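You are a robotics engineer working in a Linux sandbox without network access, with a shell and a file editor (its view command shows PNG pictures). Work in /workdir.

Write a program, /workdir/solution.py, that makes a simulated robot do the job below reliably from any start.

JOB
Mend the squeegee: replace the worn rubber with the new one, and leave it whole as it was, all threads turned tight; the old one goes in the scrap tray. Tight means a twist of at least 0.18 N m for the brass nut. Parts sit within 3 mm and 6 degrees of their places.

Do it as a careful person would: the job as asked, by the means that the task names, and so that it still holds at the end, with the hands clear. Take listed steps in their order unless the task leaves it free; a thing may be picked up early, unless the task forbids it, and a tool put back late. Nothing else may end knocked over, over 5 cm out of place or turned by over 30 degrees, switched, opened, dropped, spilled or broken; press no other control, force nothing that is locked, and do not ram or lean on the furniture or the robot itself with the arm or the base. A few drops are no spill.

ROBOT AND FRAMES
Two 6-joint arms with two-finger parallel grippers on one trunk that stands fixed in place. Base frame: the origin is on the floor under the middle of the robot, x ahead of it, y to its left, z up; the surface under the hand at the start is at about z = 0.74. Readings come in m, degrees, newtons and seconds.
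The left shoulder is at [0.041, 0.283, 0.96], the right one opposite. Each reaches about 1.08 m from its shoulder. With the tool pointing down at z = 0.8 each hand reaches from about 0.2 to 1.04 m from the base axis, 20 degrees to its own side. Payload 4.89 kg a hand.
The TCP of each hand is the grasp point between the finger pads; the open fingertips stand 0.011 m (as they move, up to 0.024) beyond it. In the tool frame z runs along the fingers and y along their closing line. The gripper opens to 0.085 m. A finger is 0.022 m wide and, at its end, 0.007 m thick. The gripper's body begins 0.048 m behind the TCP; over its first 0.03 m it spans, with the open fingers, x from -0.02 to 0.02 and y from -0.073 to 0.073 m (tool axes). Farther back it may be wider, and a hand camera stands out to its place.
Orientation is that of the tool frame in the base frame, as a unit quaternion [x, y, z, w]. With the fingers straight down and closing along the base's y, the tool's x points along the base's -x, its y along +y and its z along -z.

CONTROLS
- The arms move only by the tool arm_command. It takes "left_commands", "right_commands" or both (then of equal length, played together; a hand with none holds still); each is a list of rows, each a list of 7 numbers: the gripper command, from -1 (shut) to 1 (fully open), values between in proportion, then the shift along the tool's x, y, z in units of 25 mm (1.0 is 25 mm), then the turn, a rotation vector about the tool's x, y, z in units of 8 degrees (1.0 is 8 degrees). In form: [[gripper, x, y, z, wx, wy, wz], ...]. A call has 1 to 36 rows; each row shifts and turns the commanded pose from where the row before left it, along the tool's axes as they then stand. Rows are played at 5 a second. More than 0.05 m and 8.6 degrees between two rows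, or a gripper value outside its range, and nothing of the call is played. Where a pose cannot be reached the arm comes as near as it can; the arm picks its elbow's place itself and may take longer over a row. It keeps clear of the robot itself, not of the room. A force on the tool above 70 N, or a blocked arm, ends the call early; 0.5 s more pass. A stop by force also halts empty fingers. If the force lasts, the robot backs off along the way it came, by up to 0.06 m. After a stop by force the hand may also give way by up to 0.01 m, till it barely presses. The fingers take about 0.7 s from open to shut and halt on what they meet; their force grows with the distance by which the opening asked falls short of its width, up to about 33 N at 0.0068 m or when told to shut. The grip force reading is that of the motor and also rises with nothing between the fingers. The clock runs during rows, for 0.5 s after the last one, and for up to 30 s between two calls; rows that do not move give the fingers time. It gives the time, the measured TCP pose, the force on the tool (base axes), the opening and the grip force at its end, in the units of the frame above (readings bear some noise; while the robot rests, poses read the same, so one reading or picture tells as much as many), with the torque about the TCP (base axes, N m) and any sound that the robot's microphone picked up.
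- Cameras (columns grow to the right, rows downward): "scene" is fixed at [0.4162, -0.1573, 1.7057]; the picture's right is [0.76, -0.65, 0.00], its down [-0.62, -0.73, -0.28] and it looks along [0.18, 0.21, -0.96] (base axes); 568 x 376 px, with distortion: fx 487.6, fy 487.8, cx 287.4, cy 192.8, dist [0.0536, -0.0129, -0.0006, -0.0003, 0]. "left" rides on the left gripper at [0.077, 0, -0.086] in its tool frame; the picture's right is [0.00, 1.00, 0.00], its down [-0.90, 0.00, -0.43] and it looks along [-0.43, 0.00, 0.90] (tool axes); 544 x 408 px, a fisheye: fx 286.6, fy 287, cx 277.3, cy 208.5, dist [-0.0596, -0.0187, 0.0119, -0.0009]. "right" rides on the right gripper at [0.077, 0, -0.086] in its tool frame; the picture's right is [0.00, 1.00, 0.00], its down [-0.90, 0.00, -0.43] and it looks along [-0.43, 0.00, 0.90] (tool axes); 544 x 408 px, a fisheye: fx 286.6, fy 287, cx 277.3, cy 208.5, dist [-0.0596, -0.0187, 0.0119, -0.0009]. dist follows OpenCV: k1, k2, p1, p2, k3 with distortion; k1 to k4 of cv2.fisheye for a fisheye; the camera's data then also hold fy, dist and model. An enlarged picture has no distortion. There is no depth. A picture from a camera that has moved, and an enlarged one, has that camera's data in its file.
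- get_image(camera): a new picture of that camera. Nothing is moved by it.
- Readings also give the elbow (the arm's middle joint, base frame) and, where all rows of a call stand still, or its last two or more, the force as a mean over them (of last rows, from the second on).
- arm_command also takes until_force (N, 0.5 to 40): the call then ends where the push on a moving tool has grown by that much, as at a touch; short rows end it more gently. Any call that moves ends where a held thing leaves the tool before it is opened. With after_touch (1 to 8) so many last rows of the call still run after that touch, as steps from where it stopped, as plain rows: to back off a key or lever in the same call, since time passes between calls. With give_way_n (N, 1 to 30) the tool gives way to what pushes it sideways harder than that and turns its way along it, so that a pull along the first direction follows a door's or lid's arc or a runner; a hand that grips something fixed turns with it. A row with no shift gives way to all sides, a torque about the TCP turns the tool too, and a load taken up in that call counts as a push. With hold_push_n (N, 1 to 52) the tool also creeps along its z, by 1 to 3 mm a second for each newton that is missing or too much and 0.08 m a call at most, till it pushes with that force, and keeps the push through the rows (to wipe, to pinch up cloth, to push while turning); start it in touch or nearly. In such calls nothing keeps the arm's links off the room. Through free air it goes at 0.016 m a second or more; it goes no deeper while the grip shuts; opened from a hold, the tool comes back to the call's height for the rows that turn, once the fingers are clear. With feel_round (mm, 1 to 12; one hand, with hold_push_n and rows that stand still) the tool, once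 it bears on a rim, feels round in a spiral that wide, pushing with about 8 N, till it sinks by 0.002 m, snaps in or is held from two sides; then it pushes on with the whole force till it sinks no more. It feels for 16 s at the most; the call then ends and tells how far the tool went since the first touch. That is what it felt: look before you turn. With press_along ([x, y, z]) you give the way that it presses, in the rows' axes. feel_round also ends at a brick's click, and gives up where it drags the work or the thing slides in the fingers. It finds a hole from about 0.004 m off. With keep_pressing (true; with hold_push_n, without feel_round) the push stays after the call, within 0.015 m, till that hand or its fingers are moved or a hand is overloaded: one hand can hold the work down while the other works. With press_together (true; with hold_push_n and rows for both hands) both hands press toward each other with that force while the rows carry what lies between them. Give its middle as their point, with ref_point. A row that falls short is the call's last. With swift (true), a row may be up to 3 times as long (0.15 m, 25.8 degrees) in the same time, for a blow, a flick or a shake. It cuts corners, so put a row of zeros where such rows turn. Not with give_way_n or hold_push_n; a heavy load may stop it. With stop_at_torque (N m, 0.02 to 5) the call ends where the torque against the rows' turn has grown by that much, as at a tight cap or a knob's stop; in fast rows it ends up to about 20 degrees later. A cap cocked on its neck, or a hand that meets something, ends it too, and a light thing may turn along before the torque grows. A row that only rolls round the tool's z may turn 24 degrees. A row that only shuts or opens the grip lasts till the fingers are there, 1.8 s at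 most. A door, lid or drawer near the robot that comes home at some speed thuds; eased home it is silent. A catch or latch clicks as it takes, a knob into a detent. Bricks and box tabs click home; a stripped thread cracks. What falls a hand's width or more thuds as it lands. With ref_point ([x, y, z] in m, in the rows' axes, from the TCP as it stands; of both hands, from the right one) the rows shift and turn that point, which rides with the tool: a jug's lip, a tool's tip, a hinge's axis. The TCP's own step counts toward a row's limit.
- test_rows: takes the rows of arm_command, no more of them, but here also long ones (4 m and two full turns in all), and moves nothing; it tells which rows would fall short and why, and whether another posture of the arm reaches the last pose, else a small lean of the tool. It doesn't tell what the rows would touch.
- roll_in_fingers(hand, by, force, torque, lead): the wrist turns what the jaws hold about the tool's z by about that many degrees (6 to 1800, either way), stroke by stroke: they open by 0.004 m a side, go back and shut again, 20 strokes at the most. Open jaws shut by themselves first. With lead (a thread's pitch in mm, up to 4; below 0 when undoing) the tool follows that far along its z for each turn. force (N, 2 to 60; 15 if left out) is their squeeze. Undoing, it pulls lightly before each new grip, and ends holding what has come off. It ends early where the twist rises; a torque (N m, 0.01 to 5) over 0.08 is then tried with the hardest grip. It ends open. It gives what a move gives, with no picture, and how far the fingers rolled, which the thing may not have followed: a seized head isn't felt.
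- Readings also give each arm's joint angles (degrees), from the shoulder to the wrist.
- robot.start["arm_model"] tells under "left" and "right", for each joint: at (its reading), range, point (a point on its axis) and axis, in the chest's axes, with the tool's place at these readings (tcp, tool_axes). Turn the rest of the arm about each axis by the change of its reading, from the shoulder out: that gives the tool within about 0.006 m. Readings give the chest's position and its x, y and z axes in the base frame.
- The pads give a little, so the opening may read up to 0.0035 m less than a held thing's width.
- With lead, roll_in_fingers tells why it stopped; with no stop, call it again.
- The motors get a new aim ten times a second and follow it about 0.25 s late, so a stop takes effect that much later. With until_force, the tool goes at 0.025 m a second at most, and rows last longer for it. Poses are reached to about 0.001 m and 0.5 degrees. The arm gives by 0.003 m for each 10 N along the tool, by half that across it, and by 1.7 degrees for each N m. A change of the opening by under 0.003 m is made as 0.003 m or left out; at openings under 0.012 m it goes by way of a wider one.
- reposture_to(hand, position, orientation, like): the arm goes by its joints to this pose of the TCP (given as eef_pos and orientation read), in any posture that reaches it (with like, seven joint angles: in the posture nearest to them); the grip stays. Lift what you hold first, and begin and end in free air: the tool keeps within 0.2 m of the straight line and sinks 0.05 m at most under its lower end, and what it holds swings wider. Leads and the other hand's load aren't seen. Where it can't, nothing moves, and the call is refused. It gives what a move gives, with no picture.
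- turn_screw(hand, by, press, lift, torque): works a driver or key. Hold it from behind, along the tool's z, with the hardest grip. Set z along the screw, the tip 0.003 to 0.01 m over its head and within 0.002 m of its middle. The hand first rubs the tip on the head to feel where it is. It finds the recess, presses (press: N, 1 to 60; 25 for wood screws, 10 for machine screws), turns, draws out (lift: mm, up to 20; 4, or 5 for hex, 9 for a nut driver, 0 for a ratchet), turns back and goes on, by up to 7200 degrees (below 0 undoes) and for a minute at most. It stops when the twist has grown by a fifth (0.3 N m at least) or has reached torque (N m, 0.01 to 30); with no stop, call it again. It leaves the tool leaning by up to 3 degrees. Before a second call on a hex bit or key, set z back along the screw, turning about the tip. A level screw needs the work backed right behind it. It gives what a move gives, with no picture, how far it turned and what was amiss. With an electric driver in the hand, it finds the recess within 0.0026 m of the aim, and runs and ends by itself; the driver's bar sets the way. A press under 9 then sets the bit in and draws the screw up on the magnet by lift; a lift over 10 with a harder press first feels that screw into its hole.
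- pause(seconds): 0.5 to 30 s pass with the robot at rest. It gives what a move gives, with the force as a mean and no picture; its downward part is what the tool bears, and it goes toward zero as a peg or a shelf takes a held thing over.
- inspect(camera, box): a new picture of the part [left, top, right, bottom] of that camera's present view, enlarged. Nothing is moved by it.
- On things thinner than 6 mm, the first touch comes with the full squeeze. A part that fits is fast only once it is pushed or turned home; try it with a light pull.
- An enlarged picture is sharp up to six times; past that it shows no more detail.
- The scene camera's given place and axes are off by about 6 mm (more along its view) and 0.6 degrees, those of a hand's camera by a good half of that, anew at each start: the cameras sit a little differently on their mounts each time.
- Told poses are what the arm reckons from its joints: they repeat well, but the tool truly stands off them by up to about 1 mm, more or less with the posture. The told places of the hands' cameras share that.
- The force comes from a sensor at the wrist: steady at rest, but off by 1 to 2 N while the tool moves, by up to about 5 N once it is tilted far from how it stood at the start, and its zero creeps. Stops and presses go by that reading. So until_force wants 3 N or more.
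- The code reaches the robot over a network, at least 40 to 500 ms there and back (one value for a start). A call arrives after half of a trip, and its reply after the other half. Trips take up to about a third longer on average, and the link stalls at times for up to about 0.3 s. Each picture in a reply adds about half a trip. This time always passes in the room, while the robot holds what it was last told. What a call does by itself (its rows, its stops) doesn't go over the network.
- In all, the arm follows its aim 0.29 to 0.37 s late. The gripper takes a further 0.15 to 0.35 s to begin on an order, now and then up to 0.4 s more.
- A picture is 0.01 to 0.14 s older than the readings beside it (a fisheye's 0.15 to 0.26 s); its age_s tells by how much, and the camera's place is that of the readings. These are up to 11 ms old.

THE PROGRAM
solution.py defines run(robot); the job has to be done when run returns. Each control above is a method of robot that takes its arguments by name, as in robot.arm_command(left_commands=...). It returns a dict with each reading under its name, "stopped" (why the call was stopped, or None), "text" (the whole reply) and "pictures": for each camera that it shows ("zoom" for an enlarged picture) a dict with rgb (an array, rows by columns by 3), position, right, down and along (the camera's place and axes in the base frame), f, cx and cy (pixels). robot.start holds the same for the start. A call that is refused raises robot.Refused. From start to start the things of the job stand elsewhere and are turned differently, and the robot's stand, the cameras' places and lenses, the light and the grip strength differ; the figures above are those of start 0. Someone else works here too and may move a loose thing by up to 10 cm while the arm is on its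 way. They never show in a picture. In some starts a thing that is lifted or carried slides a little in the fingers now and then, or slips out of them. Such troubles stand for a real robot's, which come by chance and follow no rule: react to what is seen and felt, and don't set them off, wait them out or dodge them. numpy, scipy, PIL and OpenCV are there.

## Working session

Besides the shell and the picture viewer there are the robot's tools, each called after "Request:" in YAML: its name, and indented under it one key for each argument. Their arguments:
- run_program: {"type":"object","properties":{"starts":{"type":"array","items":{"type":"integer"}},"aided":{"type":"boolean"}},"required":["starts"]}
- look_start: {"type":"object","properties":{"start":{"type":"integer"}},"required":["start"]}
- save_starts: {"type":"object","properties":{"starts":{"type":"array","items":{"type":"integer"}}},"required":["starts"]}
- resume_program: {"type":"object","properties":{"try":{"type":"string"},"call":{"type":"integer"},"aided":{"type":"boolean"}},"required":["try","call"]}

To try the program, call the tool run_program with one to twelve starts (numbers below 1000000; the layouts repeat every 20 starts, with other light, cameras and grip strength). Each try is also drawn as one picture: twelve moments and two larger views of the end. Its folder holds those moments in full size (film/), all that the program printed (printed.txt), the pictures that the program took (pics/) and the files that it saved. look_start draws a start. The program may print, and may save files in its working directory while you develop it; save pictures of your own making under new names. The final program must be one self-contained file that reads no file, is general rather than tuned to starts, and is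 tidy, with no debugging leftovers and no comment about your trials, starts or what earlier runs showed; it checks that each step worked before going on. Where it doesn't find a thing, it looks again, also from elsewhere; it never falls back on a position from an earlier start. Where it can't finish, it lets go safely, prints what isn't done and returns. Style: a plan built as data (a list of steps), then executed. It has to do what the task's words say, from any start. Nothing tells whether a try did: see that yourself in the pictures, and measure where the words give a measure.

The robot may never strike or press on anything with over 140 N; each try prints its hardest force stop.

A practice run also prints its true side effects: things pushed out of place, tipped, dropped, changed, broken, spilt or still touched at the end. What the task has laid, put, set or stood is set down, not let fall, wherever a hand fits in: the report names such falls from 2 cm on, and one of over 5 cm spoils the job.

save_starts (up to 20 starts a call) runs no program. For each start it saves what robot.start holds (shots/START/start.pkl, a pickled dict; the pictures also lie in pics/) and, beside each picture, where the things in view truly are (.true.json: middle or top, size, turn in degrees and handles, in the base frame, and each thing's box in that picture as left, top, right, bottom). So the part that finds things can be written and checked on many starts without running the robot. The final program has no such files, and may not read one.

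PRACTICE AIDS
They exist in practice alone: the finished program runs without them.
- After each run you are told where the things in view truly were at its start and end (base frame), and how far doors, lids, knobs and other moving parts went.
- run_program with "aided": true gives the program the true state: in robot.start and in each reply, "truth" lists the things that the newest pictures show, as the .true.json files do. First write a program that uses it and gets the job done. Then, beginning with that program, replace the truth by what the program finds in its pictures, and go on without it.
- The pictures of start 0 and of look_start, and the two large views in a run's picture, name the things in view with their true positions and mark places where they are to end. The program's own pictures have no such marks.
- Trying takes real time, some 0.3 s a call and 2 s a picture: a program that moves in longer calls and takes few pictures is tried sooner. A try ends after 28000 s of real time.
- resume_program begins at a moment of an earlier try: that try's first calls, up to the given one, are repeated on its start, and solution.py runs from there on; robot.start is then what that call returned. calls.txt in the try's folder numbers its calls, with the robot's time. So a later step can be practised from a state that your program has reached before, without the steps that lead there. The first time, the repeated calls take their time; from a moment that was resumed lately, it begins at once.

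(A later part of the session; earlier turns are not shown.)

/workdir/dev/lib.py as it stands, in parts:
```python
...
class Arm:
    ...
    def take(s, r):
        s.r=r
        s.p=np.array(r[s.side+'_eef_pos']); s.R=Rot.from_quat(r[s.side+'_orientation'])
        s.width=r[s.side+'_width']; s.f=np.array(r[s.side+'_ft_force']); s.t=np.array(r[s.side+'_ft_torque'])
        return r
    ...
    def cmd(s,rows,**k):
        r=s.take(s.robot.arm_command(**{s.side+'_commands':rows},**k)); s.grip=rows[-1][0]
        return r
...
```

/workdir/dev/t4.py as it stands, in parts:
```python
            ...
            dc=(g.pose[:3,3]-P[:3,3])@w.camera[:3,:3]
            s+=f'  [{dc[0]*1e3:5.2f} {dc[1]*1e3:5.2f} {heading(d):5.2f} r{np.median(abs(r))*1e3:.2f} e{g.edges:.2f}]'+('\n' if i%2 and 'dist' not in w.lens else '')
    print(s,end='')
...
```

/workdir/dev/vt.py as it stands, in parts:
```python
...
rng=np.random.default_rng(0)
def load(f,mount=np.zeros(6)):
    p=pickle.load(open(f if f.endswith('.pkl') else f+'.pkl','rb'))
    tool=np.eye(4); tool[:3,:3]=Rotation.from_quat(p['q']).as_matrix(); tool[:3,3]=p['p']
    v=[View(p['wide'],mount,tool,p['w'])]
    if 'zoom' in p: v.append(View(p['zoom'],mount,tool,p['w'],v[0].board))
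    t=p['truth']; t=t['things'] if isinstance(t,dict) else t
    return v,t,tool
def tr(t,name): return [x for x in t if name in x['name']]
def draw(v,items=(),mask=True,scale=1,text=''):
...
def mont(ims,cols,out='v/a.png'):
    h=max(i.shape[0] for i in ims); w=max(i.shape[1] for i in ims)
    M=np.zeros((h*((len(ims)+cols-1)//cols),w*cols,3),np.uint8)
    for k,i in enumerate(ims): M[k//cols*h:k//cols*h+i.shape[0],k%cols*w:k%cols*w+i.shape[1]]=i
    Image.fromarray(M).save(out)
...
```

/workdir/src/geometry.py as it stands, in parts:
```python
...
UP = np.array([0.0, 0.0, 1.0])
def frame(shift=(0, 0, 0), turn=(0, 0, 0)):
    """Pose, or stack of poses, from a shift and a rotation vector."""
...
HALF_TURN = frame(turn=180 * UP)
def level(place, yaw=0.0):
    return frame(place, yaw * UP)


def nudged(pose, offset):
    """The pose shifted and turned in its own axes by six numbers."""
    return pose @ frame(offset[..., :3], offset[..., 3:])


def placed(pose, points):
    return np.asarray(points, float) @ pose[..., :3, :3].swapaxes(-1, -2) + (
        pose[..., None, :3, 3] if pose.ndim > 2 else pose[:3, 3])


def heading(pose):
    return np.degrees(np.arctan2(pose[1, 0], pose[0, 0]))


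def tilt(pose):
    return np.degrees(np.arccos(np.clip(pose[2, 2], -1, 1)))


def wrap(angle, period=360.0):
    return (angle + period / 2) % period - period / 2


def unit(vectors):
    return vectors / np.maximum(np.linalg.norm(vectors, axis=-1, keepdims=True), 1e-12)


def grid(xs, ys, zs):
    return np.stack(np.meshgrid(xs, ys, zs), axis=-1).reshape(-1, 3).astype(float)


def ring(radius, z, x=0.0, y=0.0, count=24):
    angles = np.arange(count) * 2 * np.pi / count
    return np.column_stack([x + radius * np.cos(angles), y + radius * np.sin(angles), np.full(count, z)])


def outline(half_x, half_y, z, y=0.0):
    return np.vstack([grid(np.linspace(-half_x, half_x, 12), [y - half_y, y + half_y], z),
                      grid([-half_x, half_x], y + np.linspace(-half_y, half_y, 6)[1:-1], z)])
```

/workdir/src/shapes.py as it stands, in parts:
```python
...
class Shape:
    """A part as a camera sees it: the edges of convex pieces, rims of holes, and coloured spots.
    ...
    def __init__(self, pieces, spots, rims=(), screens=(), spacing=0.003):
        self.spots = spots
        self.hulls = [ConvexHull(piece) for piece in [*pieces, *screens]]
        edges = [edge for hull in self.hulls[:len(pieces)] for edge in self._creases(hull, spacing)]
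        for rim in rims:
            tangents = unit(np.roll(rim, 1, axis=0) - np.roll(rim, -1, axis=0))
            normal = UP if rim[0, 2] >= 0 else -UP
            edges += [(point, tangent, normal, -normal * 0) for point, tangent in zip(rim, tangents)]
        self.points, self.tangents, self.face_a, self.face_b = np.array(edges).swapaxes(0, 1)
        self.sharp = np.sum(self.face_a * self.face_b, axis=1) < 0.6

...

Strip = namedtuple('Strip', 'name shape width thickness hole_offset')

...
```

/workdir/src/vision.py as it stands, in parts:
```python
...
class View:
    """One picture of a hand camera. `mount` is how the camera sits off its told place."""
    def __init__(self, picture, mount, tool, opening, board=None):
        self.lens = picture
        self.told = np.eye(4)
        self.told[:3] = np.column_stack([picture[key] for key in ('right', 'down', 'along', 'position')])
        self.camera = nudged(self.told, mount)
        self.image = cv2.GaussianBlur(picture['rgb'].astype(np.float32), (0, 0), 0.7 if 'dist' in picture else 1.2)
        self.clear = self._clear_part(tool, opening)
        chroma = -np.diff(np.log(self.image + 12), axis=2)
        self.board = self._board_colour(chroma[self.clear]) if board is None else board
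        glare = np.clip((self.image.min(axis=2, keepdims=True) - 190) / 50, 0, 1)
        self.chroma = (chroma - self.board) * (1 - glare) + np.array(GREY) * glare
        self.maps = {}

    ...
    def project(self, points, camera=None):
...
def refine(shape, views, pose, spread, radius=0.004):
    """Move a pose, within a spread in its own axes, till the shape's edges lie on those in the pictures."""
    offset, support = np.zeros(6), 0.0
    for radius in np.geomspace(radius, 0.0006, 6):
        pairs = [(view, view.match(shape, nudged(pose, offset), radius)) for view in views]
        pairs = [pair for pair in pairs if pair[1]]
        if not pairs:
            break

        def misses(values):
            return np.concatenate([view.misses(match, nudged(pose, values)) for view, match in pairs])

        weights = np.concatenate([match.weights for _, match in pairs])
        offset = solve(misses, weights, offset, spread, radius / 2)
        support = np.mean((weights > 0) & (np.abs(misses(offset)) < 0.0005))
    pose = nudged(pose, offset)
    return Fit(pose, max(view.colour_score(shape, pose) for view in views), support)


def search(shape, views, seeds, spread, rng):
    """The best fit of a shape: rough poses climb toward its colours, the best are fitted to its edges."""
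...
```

View /workdir/v/a.png

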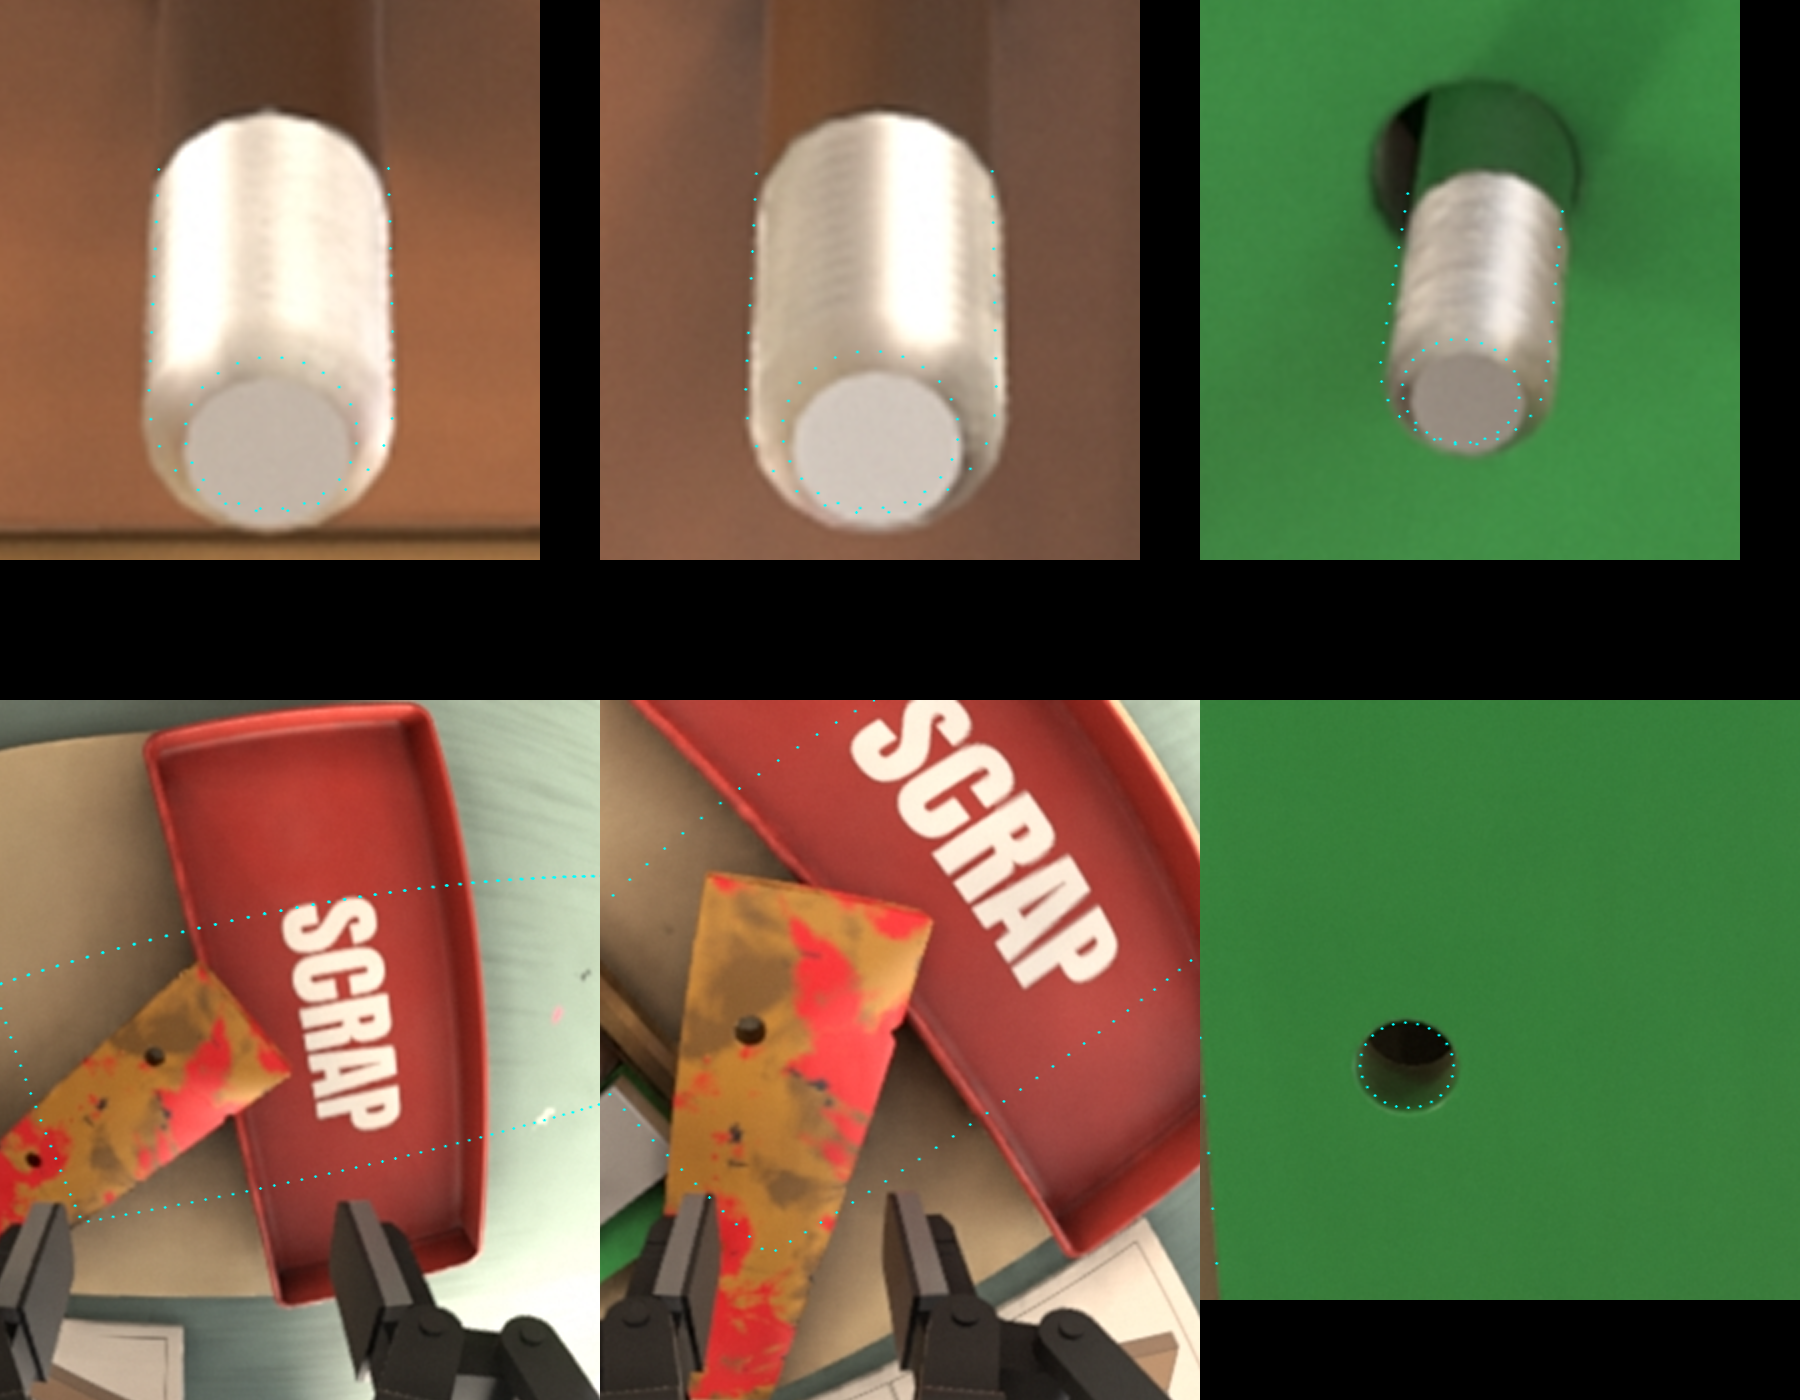

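```bash
cd /workdir; python - <<'E'
s=open('src/shapes.py').read()
a=s.index("Strip = namedtuple"); 
s=s[:a]+'''# Heights count from the top of the clamp bar in its seat.
BOARD = -0.027
CRADLE_TOP = -0.015
LEDGE = -0.019
RIDGE_TOP = -0.003
STUD_TOP = 0.010
BAR_HEIGHT = 0.74 + 0.012 - BOARD  # table, board and squeegee; measured by touch before it is relied on

STUD_X = (-0.075, 0.0, 0.075)
HALF_LENGTH = 0.11
HUB_WIDTH = 0.014
PITCH = 0.001
TRAY_DEPTH = 0.024
TRAY_INSIDE = (0.128, 0.052)

# `rest` is the height of the part's origin when it lies on the board, `rise` how much higher it may lie,
# and `spread` the steps in which a search moves and turns it.
Part = namedtuple('Part', 'name shape rest rise spread width thickness')


def strip(name, colour, width, thickness, hole_radius, hole_offset):
    """A flat part with three holes. Its origin is its middle, x runs along it, the holes lie toward -y."""
    top, half = thickness / 2, width / 2
    spots = [(colour, 0.6, grid(np.linspace(-0.107, 0.107, 12), np.linspace(0.003 - half, half - 0.003, 4), top)),
             (colour, -0.4, outline(HALF_LENGTH + 0.006, half + 0.006, 0))]
    rims = [ring(hole_radius, top, x, -hole_offset) for x in STUD_X]
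    shape = Shape([grid([-HALF_LENGTH, HALF_LENGTH], [-half, half], [-top, top])], spots, rims, spacing=0.005)
    return Part(name, shape, BOARD + top, 0.04, (0.008, 0.005, 0.006, 6, 4, 6), width, thickness)


RUBBER_OFFSET = 0.010
NEW = strip('new rubber', 'green', 0.052, 0.009, 0.004, RUBBER_OFFSET)
WORN = strip('worn rubber', 'worn', 0.052, 0.009, 0.004, RUBBER_OFFSET)
BAR = strip('clamp bar', 'steel', 0.030, 0.010, 0.0037, 0.0)
SEATS = {NEW: frame([0, RUBBER_OFFSET, LEDGE + NEW.thickness / 2]), BAR: frame([0, 0, -BAR.thickness / 2])}


def hub(x=0.0):
    return np.vstack([ring(HUB_WIDTH / 2, 0, x), ring(HUB_WIDTH / 2, 0.010, x)])


def wing(side):
    profile = [(0.0055, 0.002), (0.0133, 0.006), (0.0165, 0.011), (0.0162, 0.020), (0.0106, 0.020), (0.0055, 0.010)]
    return np.array([(side * r, y, z) for r, z in profile for y in (-0.0018, 0.0018)])


# A nut's origin is the middle of its foot, with the wings along x.
NUT = Part('brass nut',
           Shape([hub(), wing(-1), wing(1)],
                 [('brass', 0.35, ring(0.0053, 0.010, count=10)),
                  ('brass', 0.35, grid([-0.015, -0.012, -0.009, 0.009, 0.012, 0.015], 0, [0.010, 0.014])),
                  ('brass', -0.3, np.vstack([grid([-0.015, 0.015], [-0.007, 0.007], [0.008, 0.014]),
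                                             grid([-0.004, 0.004], [-0.012, 0.012], 0.006)]))],
                 rims=[ring(0.00325, 0.010)], spacing=0.0015),
           BOARD, 0.03, (0.003, 0.003, 0.003, 0, 0, 15), HUB_WIDTH, 0.020)

# The tray's origin is the middle of its rim, with x along it.
TRAY = Part('scrap tray',
            Shape([grid([-0.131, 0.131], [-0.055, 0.055], [-0.0001, 0])],
                  [('red', 0.6, outline(0.127, 0.051, 0)), ('red', -0.4, outline(0.141, 0.065, -0.004))],
                  spacing=0.006),
            BOARD + 0.028, 0.0, (0.008, 0.005, 0, 0, 0, 6), 0.11, 0.028)

# The squeegee's origin is on the middle stud; x runs along the studs and y points to the rubber's free edge.
ALONG = np.linspace(-0.105, 0.105, 10)
SQUEEGEE = Shape([grid([-HALF_LENGTH, HALF_LENGTH], [-0.015, 0.015], [-BAR.thickness, 0]), *map(hub, STUD_X)],
                 [('steel', 0.3, grid(ALONG, [-0.011, 0.011], 0)),
                  ('steel', -0.2, outline(HALF_LENGTH + 0.006, 0.022, RIDGE_TOP)),
                  ('handle', 0.25, grid(ALONG, [-0.028, -0.058], RIDGE_TOP)),
                  ('brass', 0.25, np.vstack([ring(0.005, 0.010, x, count=6) for x in STUD_X]))],
                 rims=[ring(0.00325, 0.010, x) for x in STUD_X],
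                 screens=[grid([-HALF_LENGTH, HALF_LENGTH], [-0.066, -0.017], [BOARD, RIDGE_TOP]),
                          grid([-HALF_LENGTH, HALF_LENGTH], [-0.016, 0.036], [LEDGE, -0.009])], spacing=0.005)
STUDS = Shape([np.vstack([ring(0.003, -0.007, x), ring(0.003, STUD_TOP - 0.0011, x), ring(0.002, STUD_TOP, x)])
               for x in STUD_X],
              [('steel', 0.6, grid(STUD_X, 0, [0.002, 0.005, 0.008])),
               ('steel', -0.4, np.vstack([ring(0.008, 0.004, x, count=6) for x in STUD_X]))],
              screens=[grid([-HALF_LENGTH, HALF_LENGTH], [-0.016, 0.018], [BOARD, -0.005])], spacing=0.0015)

'''
s=s.replace("""            normal = UP if rim[0, 2] >= 0 else -UP
            edges += [(point, tangent, normal, -normal * 0) for point, tangent in zip(rim, tangents)]
""","""            edges += [(point, tangent, UP, np.zeros(3)) for point, tangent in zip(rim, tangents)]
""")
open('src/shapes.py','w').write(s)
E
cat > dev/t8.py <<'E'
exec(open('dev/vt.py').read())
M=pickle.load(open('dev/mounts.pkl','rb')); ims=[]
m,P,b=M['007_start14/right']
for n in('008_start14/survey3','008_start14/bare','008_start14/bare90','009_start14/new_on'):
    v,t,tool=load('runs/'+n,m); S=[.0015,.0015,0,0,0,.5]
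    for vs in (v[:1],v):
        g=search(STUDS,vs,nudged(P,rng.normal(size=(2000,6))*[.004,.004,0,0,0,1.5]),S,rng); print(n,((g.pose-P)[:3,3]*1e3).round(2),round(wrap(heading(g.pose)-heading(P),180),2),round(float(g.colour),2),round(float(g.edges),2))
for n,S,name in(('008_start14/stack90',BAR,'bar'),('009_start14/bar_before',BAR,'bar'),('009_start14/new_before',NEW,'new'),('009_start14/worn_before',WORN,'worn'),('009_start14/new_held',NEW,'new'),('009_start14/new_over',NEW,'new'),('009_start14/bar_over',BAR,'bar')):
    v,t,tool=load('runs/'+n,m); x=tr(t,name)[0]
    g=refine(S.shape,v,level(x['centre'],x['yaw']),[.003,.002,.002,2,2,1]); print(n,((g.pose[:3,3]-x['centre'])*1e3).round(2),round(heading(g.pose),2),round(tilt(g.pose),2),g[1:],(placed(np.linalg.inv(tool),g.pose[:3,3])*1e3).round(2))
    w=v[-1]; ims.append(draw(w,[(S.shape,g.pose)],text=n))
mont(ims[:3]+ims[4:],3)
E
python dev/t8.py | sed 's/np.float[0-9]*//g'
```

```text
008_start14/survey3 [ 0.22 -0.2  -0.  ] 0.09 0.95 0.67
008_start14/survey3 [ 0.21 -0.19 -0.  ] 0.06 0.95 0.65
008_start14/bare [ 0.28 -0.21 -0.  ] -0.0 0.97 0.86
008_start14/bare [ 0.46 -0.12 -0.  ] -0.01 0.96 0.88
008_start14/bare90 [ 0.78 -0.1  -0.  ] -0.08 0.92 0.77
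008_start14/bare90 [ 0.65 -0.34 -0.  ] -0.16 0.91 0.82
009_start14/new_on [ 0.6   0.43 -0.  ] -0.15 0.94 0.71
009_start14/new_on [ 1.08  0.46 -0.  ] -0.37 0.93 0.75
008_start14/stack90 [0.33 0.02 0.5 ] -89.71 0.19 ((0.9022862393098572), (0.963302752293578)) [-0.35 -0.5  83.2 ]
009_start14/bar_before [ 0.03 -0.22  0.43] -89.82 0.11 ((0.9175366379894321), (0.8922413793103449)) [-0.37  0.32 83.37]
009_start14/new_before [ 0.55 -0.36  0.58] 0.27 0.16 ((0.9679736355574782), (0.8215767634854771)) [-1.47 -0.26 95.03]
009_start14/worn_before [ 0.04 -0.74  0.39] -89.79 0.39 ((0.8153907451001787), (0.7916666666666666)) [-0.94  0.21 93.31]
009_start14/new_held [ 0.03 -0.04 -4.27] 0.03 0.44 ((0.6734473811683244), (0.6335403726708074)) [-1.38 -0.19 24.37]
009_start14/new_over [ 0.28 -0.53 -0.87] -89.52 2.07 ((0.6000367526912332), (0.6818181818181818)) [-1.63  0.88 20.87]
009_start14/bar_over [-0.09 -0.37  0.56] -90.02 0.27 ((0.6601137683688518), (1.0)) [-0.03  0.08 24.44]
```

View /workdir/v/a.png

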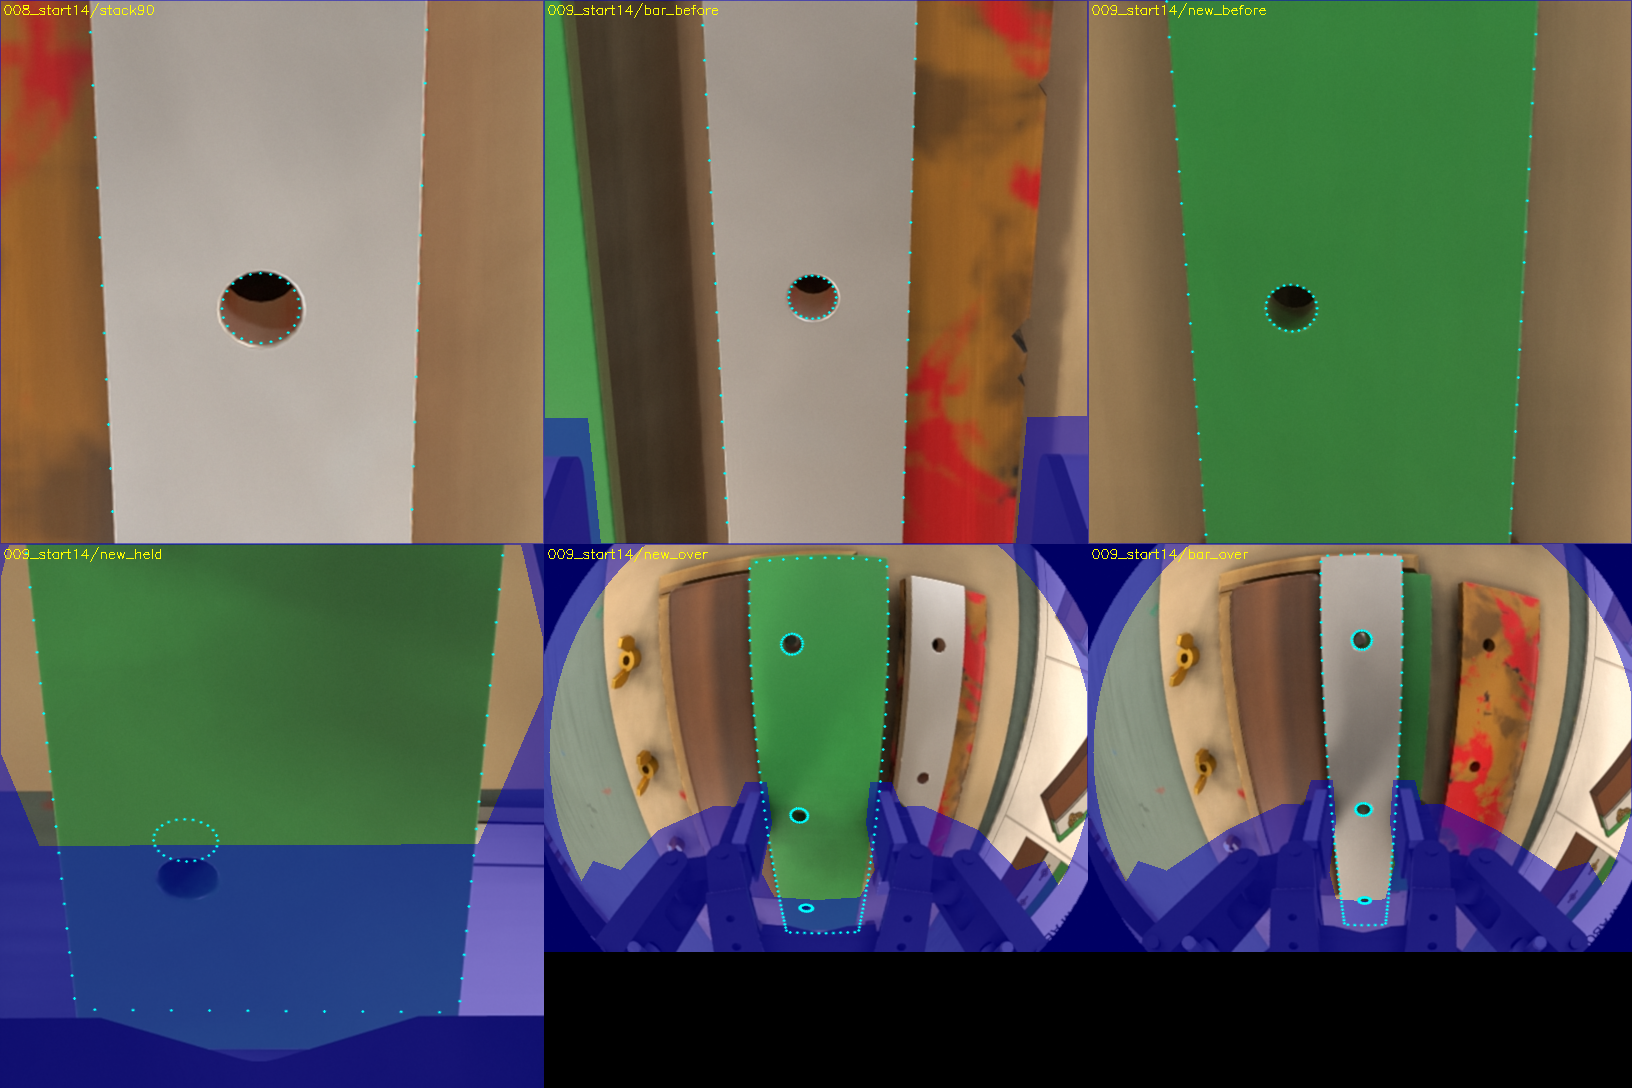

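```bash
cd /workdir; sed -i "s/0.030, 0.010, 0.0037, 0.0)/0.030, 0.010, 0.004, 0.0)/; s/^STUD_TOP = 0.010/STUD_TOP = 0.0097/" src/shapes.py; cat > dev/t9.py <<'E'
exec(open('dev/vt.py').read())
import copy
M=pickle.load(open('dev/mounts.pkl','rb')); ims=[]
def sagged(sh,s):
    c=copy.copy(sh); c.points=sh.points-np.outer(s*(sh.points[:,0]/.11)**2,UP); c.hulls=[]
    keep=sh.points[:,2]>0.004
    for k in('points','tangents','face_a','face_b','sharp'): setattr(c,k,getattr(c,k)[keep])
    return c
fs=['009_start14/new_held','009_start14/new_over']+[f'010_start{i}/{n}' for i in (3,5,10) for n in('new_grip0','new_up0','new_c00')]
for n in fs:
    m=M['010_'+n[4:n.index('/')]+'/right'][0]
    v,t,tool=load('runs/'+n,m); x=tr(t,'new')[0]; s=n.ljust(24)+f"truth in tool {(placed(np.linalg.inv(tool),x['centre'])*1e3).round(1)} {x['tilt']} {x['foot_top_z']}"
    best=None
    for sag in (0,.002,.004,.006,.008):
        sh=sagged(NEW.shape,sag); g=refine(sh,v[:1],level(x['centre'],x['yaw']),[.003,.002,.003,2,2,1]); s+=f' {g.edges:.2f}'
        if best is None or g.edges>best[0].edges: best=(g,sag,sh)
    g,sag,sh=best; print(s,'sag',sag,(placed(np.linalg.inv(tool),g.pose[:3,3])*1e3).round(1),round(tilt(g.pose),1))
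    if n in fs[:2]+fs[3:4]: ims.append(draw(v[0],[(sh,g.pose)],scale=2,mask=False)[:,300:800])
mont(ims,3)
E
python dev/t9.py
```

```text
009_start14/new_held    truth in tool [-1.4 -0.2 20.1] 0 [0.8, 0.81] 0.65 0.65 0.65 0.60 0.51 sag 0 [-1.3 -0.3 24.5] 0.4
009_start14/new_over    truth in tool [-1.1  0.6 20. ] 0 [0.794, 0.803] 0.69 0.67 0.62 0.56 0.53 sag 0 [-1.5  0.9 21. ] 2.1
010_start3/new_grip0    truth in tool [ 0.2 -0.1 19. ] 0 [0.76, 0.769] 0.73 0.75 0.79 0.68 0.59 sag 0.004 [-0.2  0.9 19. ] 1.6
010_start3/new_up0      truth in tool [ 0.7 -0.1 20. ] 1 [0.799, 0.811] 0.66 0.75 0.70 0.54 0.50 sag 0.002 [-0.5  1.2 20.2] 1.1
010_start3/new_c00      truth in tool [ 0.6  0.1 19.1] 1 [0.804, 0.816] 0.62 0.71 0.71 0.57 0.61 sag 0.004 [ 0.1  0.7 19. ] 1.0
010_start5/new_grip0    truth in tool [-0.4 -0.3 19.8] 0 [0.76, 0.769] 0.68 0.68 0.74 0.68 0.64 sag 0.004 [-0.5  1.  19.4] 0.6
010_start5/new_up0      truth in tool [-1.  -0.6 19.6] 0 [0.801, 0.81] 0.69 0.67 0.66 0.66 0.61 sag 0 [-0.9  1.1 20.2] 1.5
010_start5/new_c00      truth in tool [ 0.1  0.8 19.3] 0 [0.805, 0.815] 0.68 0.69 0.68 0.66 0.67 sag 0.002 [ 0.2  0.5 19.8] 1.1
010_start10/new_grip0   truth in tool [-0.1 -0.3 19.8] 0 [0.76, 0.769] 0.61 0.63 0.72 0.69 0.64 sag 0.004 [-1.   0.3 20.2] 0.8
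010_start10/new_up0     truth in tool [-0.  -0.1 19. ] 0 [0.801, 0.81] 0.71 0.72 0.73 0.72 0.68 sag 0.004 [-1.1  0.7 20.5] 1.4
010_start10/new_c00     truth in tool [ 0.1  0.4 19.6] 1 [0.805, 0.815] 0.66 0.65 0.74 0.71 0.68 sag 0.004 [ 0.1  0.4 20.9] 1.0
```

View /workdir/v/a.png

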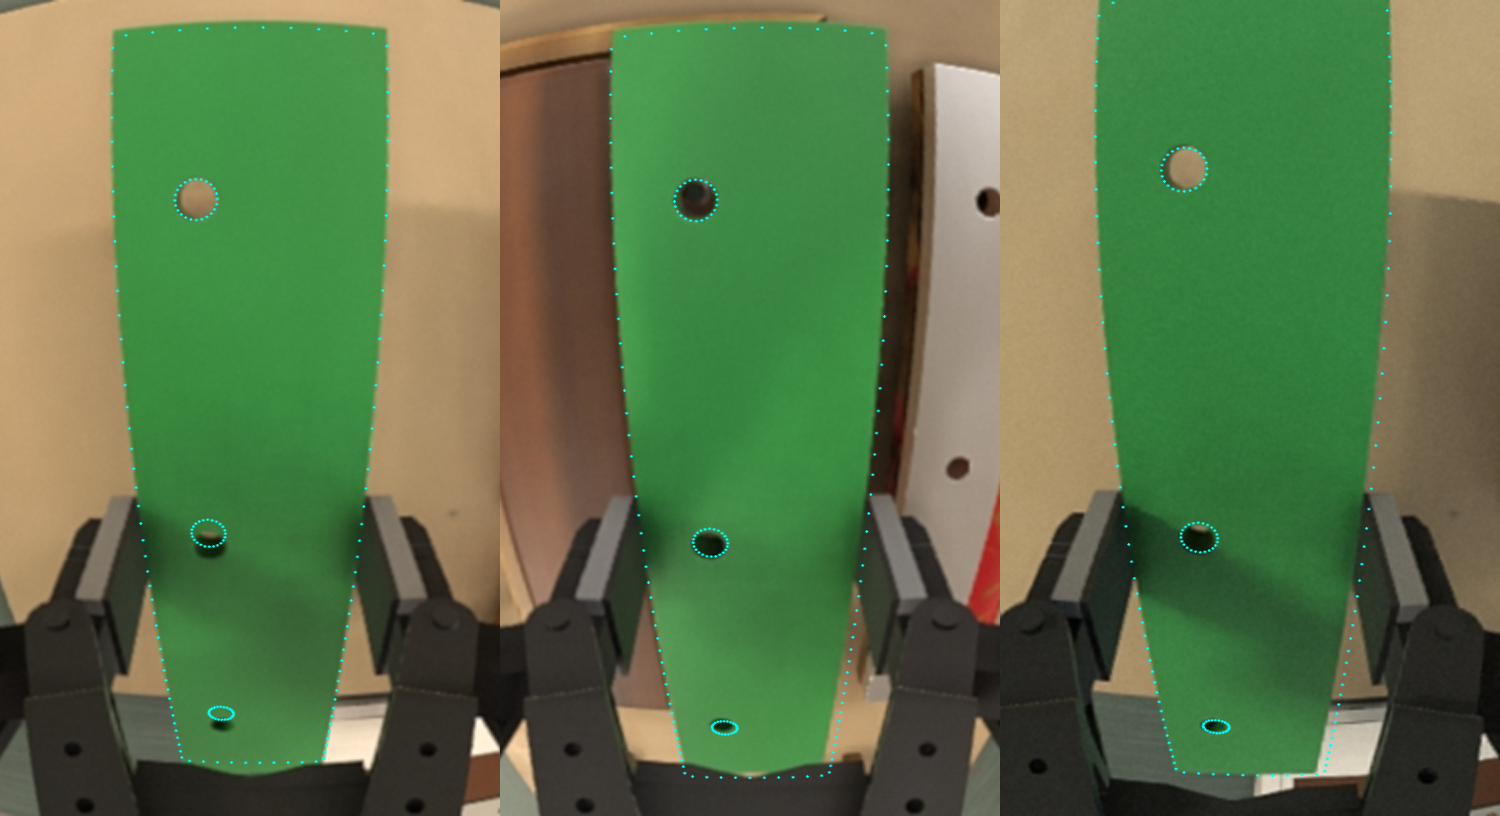

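```bash
cd /workdir; cat > dev/t9.py <<'E'
exec(open('dev/vt.py').read())
M=pickle.load(open('dev/mounts.pkl','rb')); ims=[]
fs=['009_start14/new_held','009_start14/new_over']+[f'010_start{i}/{n}' for i in (3,4,5,6,7,10) for n in('new_grip0','new_c00')]
for n in fs:
    m=M['010_'+n[4:n.index('/')]+'/right'][0]; w=pickle.load(open('runs/'+n+'.pkl','rb'))['w']
    v,t,tool=load('runs/'+n,m); x=tr(t,'new')[0]; s=n.ljust(24)+f"w {w} truth {(placed(np.linalg.inv(tool),x['centre'])*1e3).round(1)} {x['tilt']}"
    best=None
    for W in (.049,.0495,.05,.0505,.051,.052):
        sh=strip('n','green',W,.009,.004,.01*W/.052).shape; g=refine(sh,v[:1],level(x['centre'],x['yaw']),[.003,.002,.003,2,2,1]); s+=f' {g.edges:.2f}'
        if best is None or g.edges>best[0].edges: best=(g,W,sh)
    g,W,sh=best; print(s,W,(placed(np.linalg.inv(tool),g.pose[:3,3])*1e3).round(1),round(tilt(g.pose),1),round(wrap(heading(g.pose)-heading(tool),180),2))
E
python dev/t9.py
```

```text
009_start14/new_held    w 0.0499 truth [-1.4 -0.2 20.1] 0 0.79 0.90 0.89 0.78 0.77 0.65 0.0495 [-1.1 -0.3 19.7] 0.8 -0.24
009_start14/new_over    w 0.0499 truth [-1.1  0.6 20. ] 0 0.79 0.83 0.88 0.87 0.79 0.69 0.05 [-1.3  0.2 20. ] 0.4 -0.19
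010_start3/new_grip0    w 0.0496 truth [ 0.2 -0.1 19. ] 0 0.88 0.95 0.95 0.83 0.82 0.73 0.05 [-0.4  0.3 19.1] 0.6 0.04
010_start3/new_c00      w 0.0496 truth [ 0.6  0.1 19.1] 1 0.93 0.97 0.92 0.88 0.69 0.62 0.0495 [ 0.2  0.1 18.6] 0.8 0.03
010_start4/new_grip0    w 0.0501 truth [-0.4 -0.5 20.1] 0 0.74 0.82 0.85 0.81 0.78 0.65 0.05 [-0.6  0.5 19.4] 0.2 -0.07
010_start4/new_c00      w 0.0501 truth [-1.9 -0.8 19.2] 0 0.78 0.83 0.92 0.88 0.82 0.70 0.05 [-0.6 -0.8 19.5] 0.6 0.04
010_start5/new_grip0    w 0.0504 truth [-0.4 -0.3 19.8] 0 0.76 0.85 0.92 0.94 0.84 0.68 0.0505 [-0.3  0.6 19. ] 0.5 -0.02
010_start5/new_c00      w 0.0504 truth [ 0.1  0.8 19.3] 0 0.79 0.90 0.95 0.93 0.89 0.68 0.05 [ 0.3  0.1 19. ] 0.8 0.05
010_start6/new_grip0    w 0.0496 truth [ 0.1  0.2 19. ] 0 0.90 0.89 0.90 0.87 0.74 0.68 0.05 [ 0.3 -0.7 19.6] 0.3 -0.02
010_start6/new_c00      w 0.0496 truth [ 0.7  0.2 19.2] 1 0.87 0.93 0.89 0.80 0.77 0.71 0.0495 [ 0.1 -0.5 19.1] 0.8 -0.07
010_start7/new_grip0    w 0.05 truth [ 0.4 -0.6 20.1] 0 0.87 0.88 0.91 0.90 0.89 0.64 0.05 [ 0.4  0.4 19. ] 1.0 -0.02
010_start7/new_c00      w 0.05 truth [-0.5  0.1 19.9] 1 0.80 0.91 0.91 0.89 0.82 0.68 0.05 [ 0.  -0.6 19. ] 0.8 -0.03
010_start10/new_grip0   w 0.0505 truth [-0.1 -0.3 19.8] 0 0.76 0.80 0.89 0.90 0.86 0.61 0.0505 [-0.8  0.3 19.2] 0.5 0.32
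010_start10/new_c00     w 0.0505 truth [ 0.1  0.4 19.6] 1 0.71 0.80 0.87 0.91 0.86 0.66 0.0505 [ 0.1  0.3 19.6] 0.6 0.19
```

```bash
cd /workdir; python - <<'E'
s=open('src/shapes.py').read()
a=s.index("# `rest` is"); b=s.index("SEATS = ")
s=s[:a]+'''
class Part:
    """A loose thing of the job.

    `rest` is the height of its origin when it lies on the board, `rise` how much higher it may lie,
    and `spread` the steps in which a search shifts and turns it.
    """

    def __init__(self, name, shape, rest, rise, spread):
        self.name, self.shape, self.rest, self.rise, self.spread = name, shape, rest, rise, np.array(spread)


class Strip(Part):
    """A flat part with three holes. Its origin is its middle, x runs along it, the holes lie toward -y."""

    def __init__(self, name, colour, width, thickness, hole_offset):
        self.colour, self.width, self.thickness, self.hole_offset = colour, width, thickness, hole_offset
        super().__init__(name, self.squeezed(width), BOARD + thickness / 2, 0.04, (0.008, 0.005, 0.006, 6, 4, 6))

    def squeezed(self, width):
        """Its shape between jaws that stand this wide."""
        top, half = self.thickness / 2, width / 2
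        inside = grid(np.linspace(-0.107, 0.107, 12), np.linspace(0.003 - half, half - 0.003, 4), top)
        around = outline(HALF_LENGTH + 0.006, half + 0.006, 0)
        return Shape([grid([-HALF_LENGTH, HALF_LENGTH], [-half, half], [-top, top])],
                     [(self.colour, 0.6, inside), (self.colour, -0.4, around)],
                     rims=[ring(0.004, top, x, -self.hole_offset * width / self.width) for x in STUD_X],
                     spacing=0.005)


NEW = Strip('new rubber', 'green', 0.052, 0.009, 0.010)
WORN = Strip('worn rubber', 'worn', 0.052, 0.009, 0.010)
BAR = Strip('clamp bar', 'steel', 0.030, 0.010, 0.0)
'''+s[b:]
s=s.replace("frame([0, RUBBER_OFFSET,","frame([0, NEW.hole_offset,").replace(", 15), HUB_WIDTH, 0.020)",", 15))").replace(", 6), 0.11, 0.028)",", 6))")
open('src/shapes.py','w').write(s)
E
cat > src/arm.py <<'E'

# ---------------------------------------------------------------- moving

FLIP = np.diag([-1.0, 1.0, -1.0, 1.0])
OPEN = 0.085
SHUT = 0.0


class Failed(Exception):
    """A step did not work out; the text says what was seen or felt."""


def require(condition, complaint):
    if not condition:
        raise Failed(complaint)


class Arm:
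    """One arm with its gripper and camera.

    Its pose is the tool's, flipped upright: a level pose means fingers straight down and closing
    along y, with the camera on the -x side.
    """

    def __init__(self, robot, side):
        self.robot, self.side = robot, side
        self.shoulder = np.array([0.06, 0.42 if side == 'left' else -0.42])
        self.mount, self.board_colour = np.zeros(6), None
        self.read(robot.start)
        self.jaws = self.width

    def read(self, reply):
        turn = Rotation.from_quat(reply[self.side + '_orientation']).as_rotvec(degrees=True)
        self.pose = frame(reply[self.side + '_eef_pos'], turn) @ FLIP
        self.place = self.pose[:3, 3]
        self.width = reply[self.side + '_width']
        self.force = np.array(reply[self.side + '_ft_force'])
        self.twist = reply[self.side + '_ft_torque'][2]
        return reply['stopped']

    def distance(self, pose):
        return np.linalg.norm(pose[:2, 3] - self.shoulder)

    def neutral(self, pose):
        """The heading at which the wrist stands in the middle of its range, at the place of this pose."""
        x, y = pose[:2, 3] - self.shoulder
        return np.degrees(np.arctan2(y, x) + np.sign(self.shoulder[1]) * 0.134 / np.hypot(x, y))

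    def wrist(self, pose):
        """How far the wrist is turned from its middle in this pose."""
        return wrap(heading(frame(turn=-leaning(pose)) @ pose) - self.neutral(pose))

    def easiest(self, pose):
        """The pose or its half turn, whichever the wrist takes more easily."""
        return min(pose, pose @ HALF_TURN, key=lambda option: abs(self.wrist(option)))

    def still(self, count=1):
        return [[min(2 * self.jaws / OPEN - 1, 1.0), 0, 0, 0, 0, 0, 0]] * count

    def rows(self, start, goal, stride=0.03, count=1):
        """Rows for a straight move that never winds the wrist past its stop."""
        ends = np.array([[*pose[:3, 3], *leaning(pose), self.neutral(pose) + self.wrist(pose)]
                         for pose in (start, goal)])
        change = ends[1] - ends[0]
        count = int(np.ceil(max(count, np.linalg.norm(change[:3]) / stride, np.linalg.norm(change[3:]) / 8)))
        way = np.linspace(*ends, count + 1)
        poses = frame(way[:, :3], way[:, 3:6]) @ frame(turn=way[:, 6:] * UP) @ FLIP
        return [[self.still()[0][0], *(step[:3, 3] / 0.025).tolist(),
                 *(Rotation.from_matrix(step[:3, :3]).as_rotvec(degrees=True) / 8).tolist()]
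                for step in np.linalg.inv(poses[:-1]) @ poses[1:]]

    def roll_rows(self, angle, rise=0.0):
        """Rows that turn the hand about its own axis, anticlockwise as seen from above."""
        count = max(1, int(np.ceil(abs(angle) / 23)))
        return [[self.still()[0][0], 0, 0, float(-rise / count / 0.025), 0, 0, float(-angle / count / 8)]] * count

    def play(self, rows, **stops):
        """Play rows; true if one of the given stops ended them. Any other stop is a failure."""
        for first in range(0, len(rows), 36):
            stopped = self.read(self.robot.arm_command(**{self.side + '_commands': rows[first:first + 36]}, **stops))
            if stopped:
                require(stops and 'left the tool' not in stopped, f'the {self.side} hand was stopped: {stopped}')
                return True
        return False

    def move(self, *goals, stride=0.03):
        poses = [self.pose, *goals]
        self.play([row for leg in zip(poses, goals) for row in self.rows(*leg, stride)] + self.still(2))

    def settle(self, goal):
        """Correct the last tenths of a millimetre."""
        for _ in range(3):
            error = np.linalg.inv(goal) @ self.pose
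            if np.linalg.norm(error[:3, 3]) < 0.0003 and np.abs(error[:3, :3] - np.eye(3)).max() < 0.002:
                break
            self.move(goal)
        require(np.linalg.norm(self.place - goal[:3, 3]) < 0.002, f'the {self.side} hand does not reach its aim')

    def travel(self, goal, height, stride=0.035):
        """Go to a pose, crossing over at no less than a height."""
        over = [raised(pose, height - pose[2, 3]) for pose in (self.pose, goal) if pose[2, 3] < height - 0.002]
        self.move(*over, goal, stride=stride)

    def lower(self, depth, force=3, stride=0.001):
        """Go along the fingers till they touch; true if they did."""
        return self.play(self.rows(self.pose, self.pose @ frame(-depth * UP), stride), until_force=force)

    def set_jaws(self, width):
        self.jaws = width
        self.play(self.still())

    def look(self, *details):
        """The camera's view, followed by enlarged views round the given points."""
        picture = self.robot.get_image(camera=self.side)['pictures'][self.side]
        wide = View(picture, self.mount, self.pose @ FLIP, self.width, self.board_colour)
        views, size = [wide], wide.image.shape[1::-1]
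        for point in details:
            half = np.clip(picture['f'] * 0.035 / np.linalg.norm(point - picture['position']), 45, 100)
            middle = np.clip(wide.project(point), half, np.subtract(size, half))
            box = [int(value) for value in (*(middle - half), *(middle + half))]
            zoom = self.robot.inspect(camera=self.side, box=box)['pictures']['zoom']
            views.append(View(zoom, self.mount, self.pose @ FLIP, self.width, wide.board))
        return views


def move_both(arms, shifts, stride, **stops):
    """Shift both hands in step; true if one of the given stops ended it."""
    count = np.linalg.norm(shifts[0]) / stride
    rows = {arm.side + '_commands': arm.rows(arm.pose, frame(shift) @ arm.pose, 1.0, count) + arm.still(3)
            for arm, shift in zip(arms, shifts)}
    reply = arms[0].robot.arm_command(**rows, **stops)
    for arm in arms:
        arm.read(reply)
    require(stops or not reply['stopped'], f"the hands were stopped: {reply['stopped']}")
    return bool(reply['stopped'])

E
python - <<'E'
s=open('/workdir/src/geometry.py').read()
s=s.replace("def nudged(","def raised(pose, height):\n    return frame(height * UP) @ pose\n\n\ndef nudged(")
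s=s.replace("def wrap(","def leaning(pose):\n    \"\"\"The shortest rotation vector that takes the vertical to the pose's z.\"\"\"\n    return unit(np.cross(UP, pose[:3, 2])) * tilt(pose)\n\n\ndef upright(pose):\n    return level(pose[:3, 3], heading(pose))\n\n\ndef wrap(")
open('/workdir/src/geometry.py','w').write(s)
E
grep -h "STOP" runs/0*/log.txt | sed 's/.*STOP//' | cut -c1-80 | sed 's/[0-9.]\+/N/g' | sort | uniq -c | sort -rn | head; grep -h "left the tool" -r runs/010_start1/*.txt | head -3 | cut -c1-400
```

```text
     12  stopped in row N (right hand): the force on the tool changed by as mu 
      8  stopped in row N (right hand): the force on the tool changed by as muc 
      6  stopped in row N (left hand): the force on the tool changed by as muc 
      3  stopped in row N (right hand): the torque grew by the amount asked; th 
      1  stopped in row N (left hand): the force on the tool changed by as much 
   rel new [-27.9  22.6  57.3] yaw -1.6 tilt 25 at [0.662, -0.021, 0.775] w 0.0 stopped in row 12 (right hand): the held thing left the tool; the commanded pose is now the measured one
```

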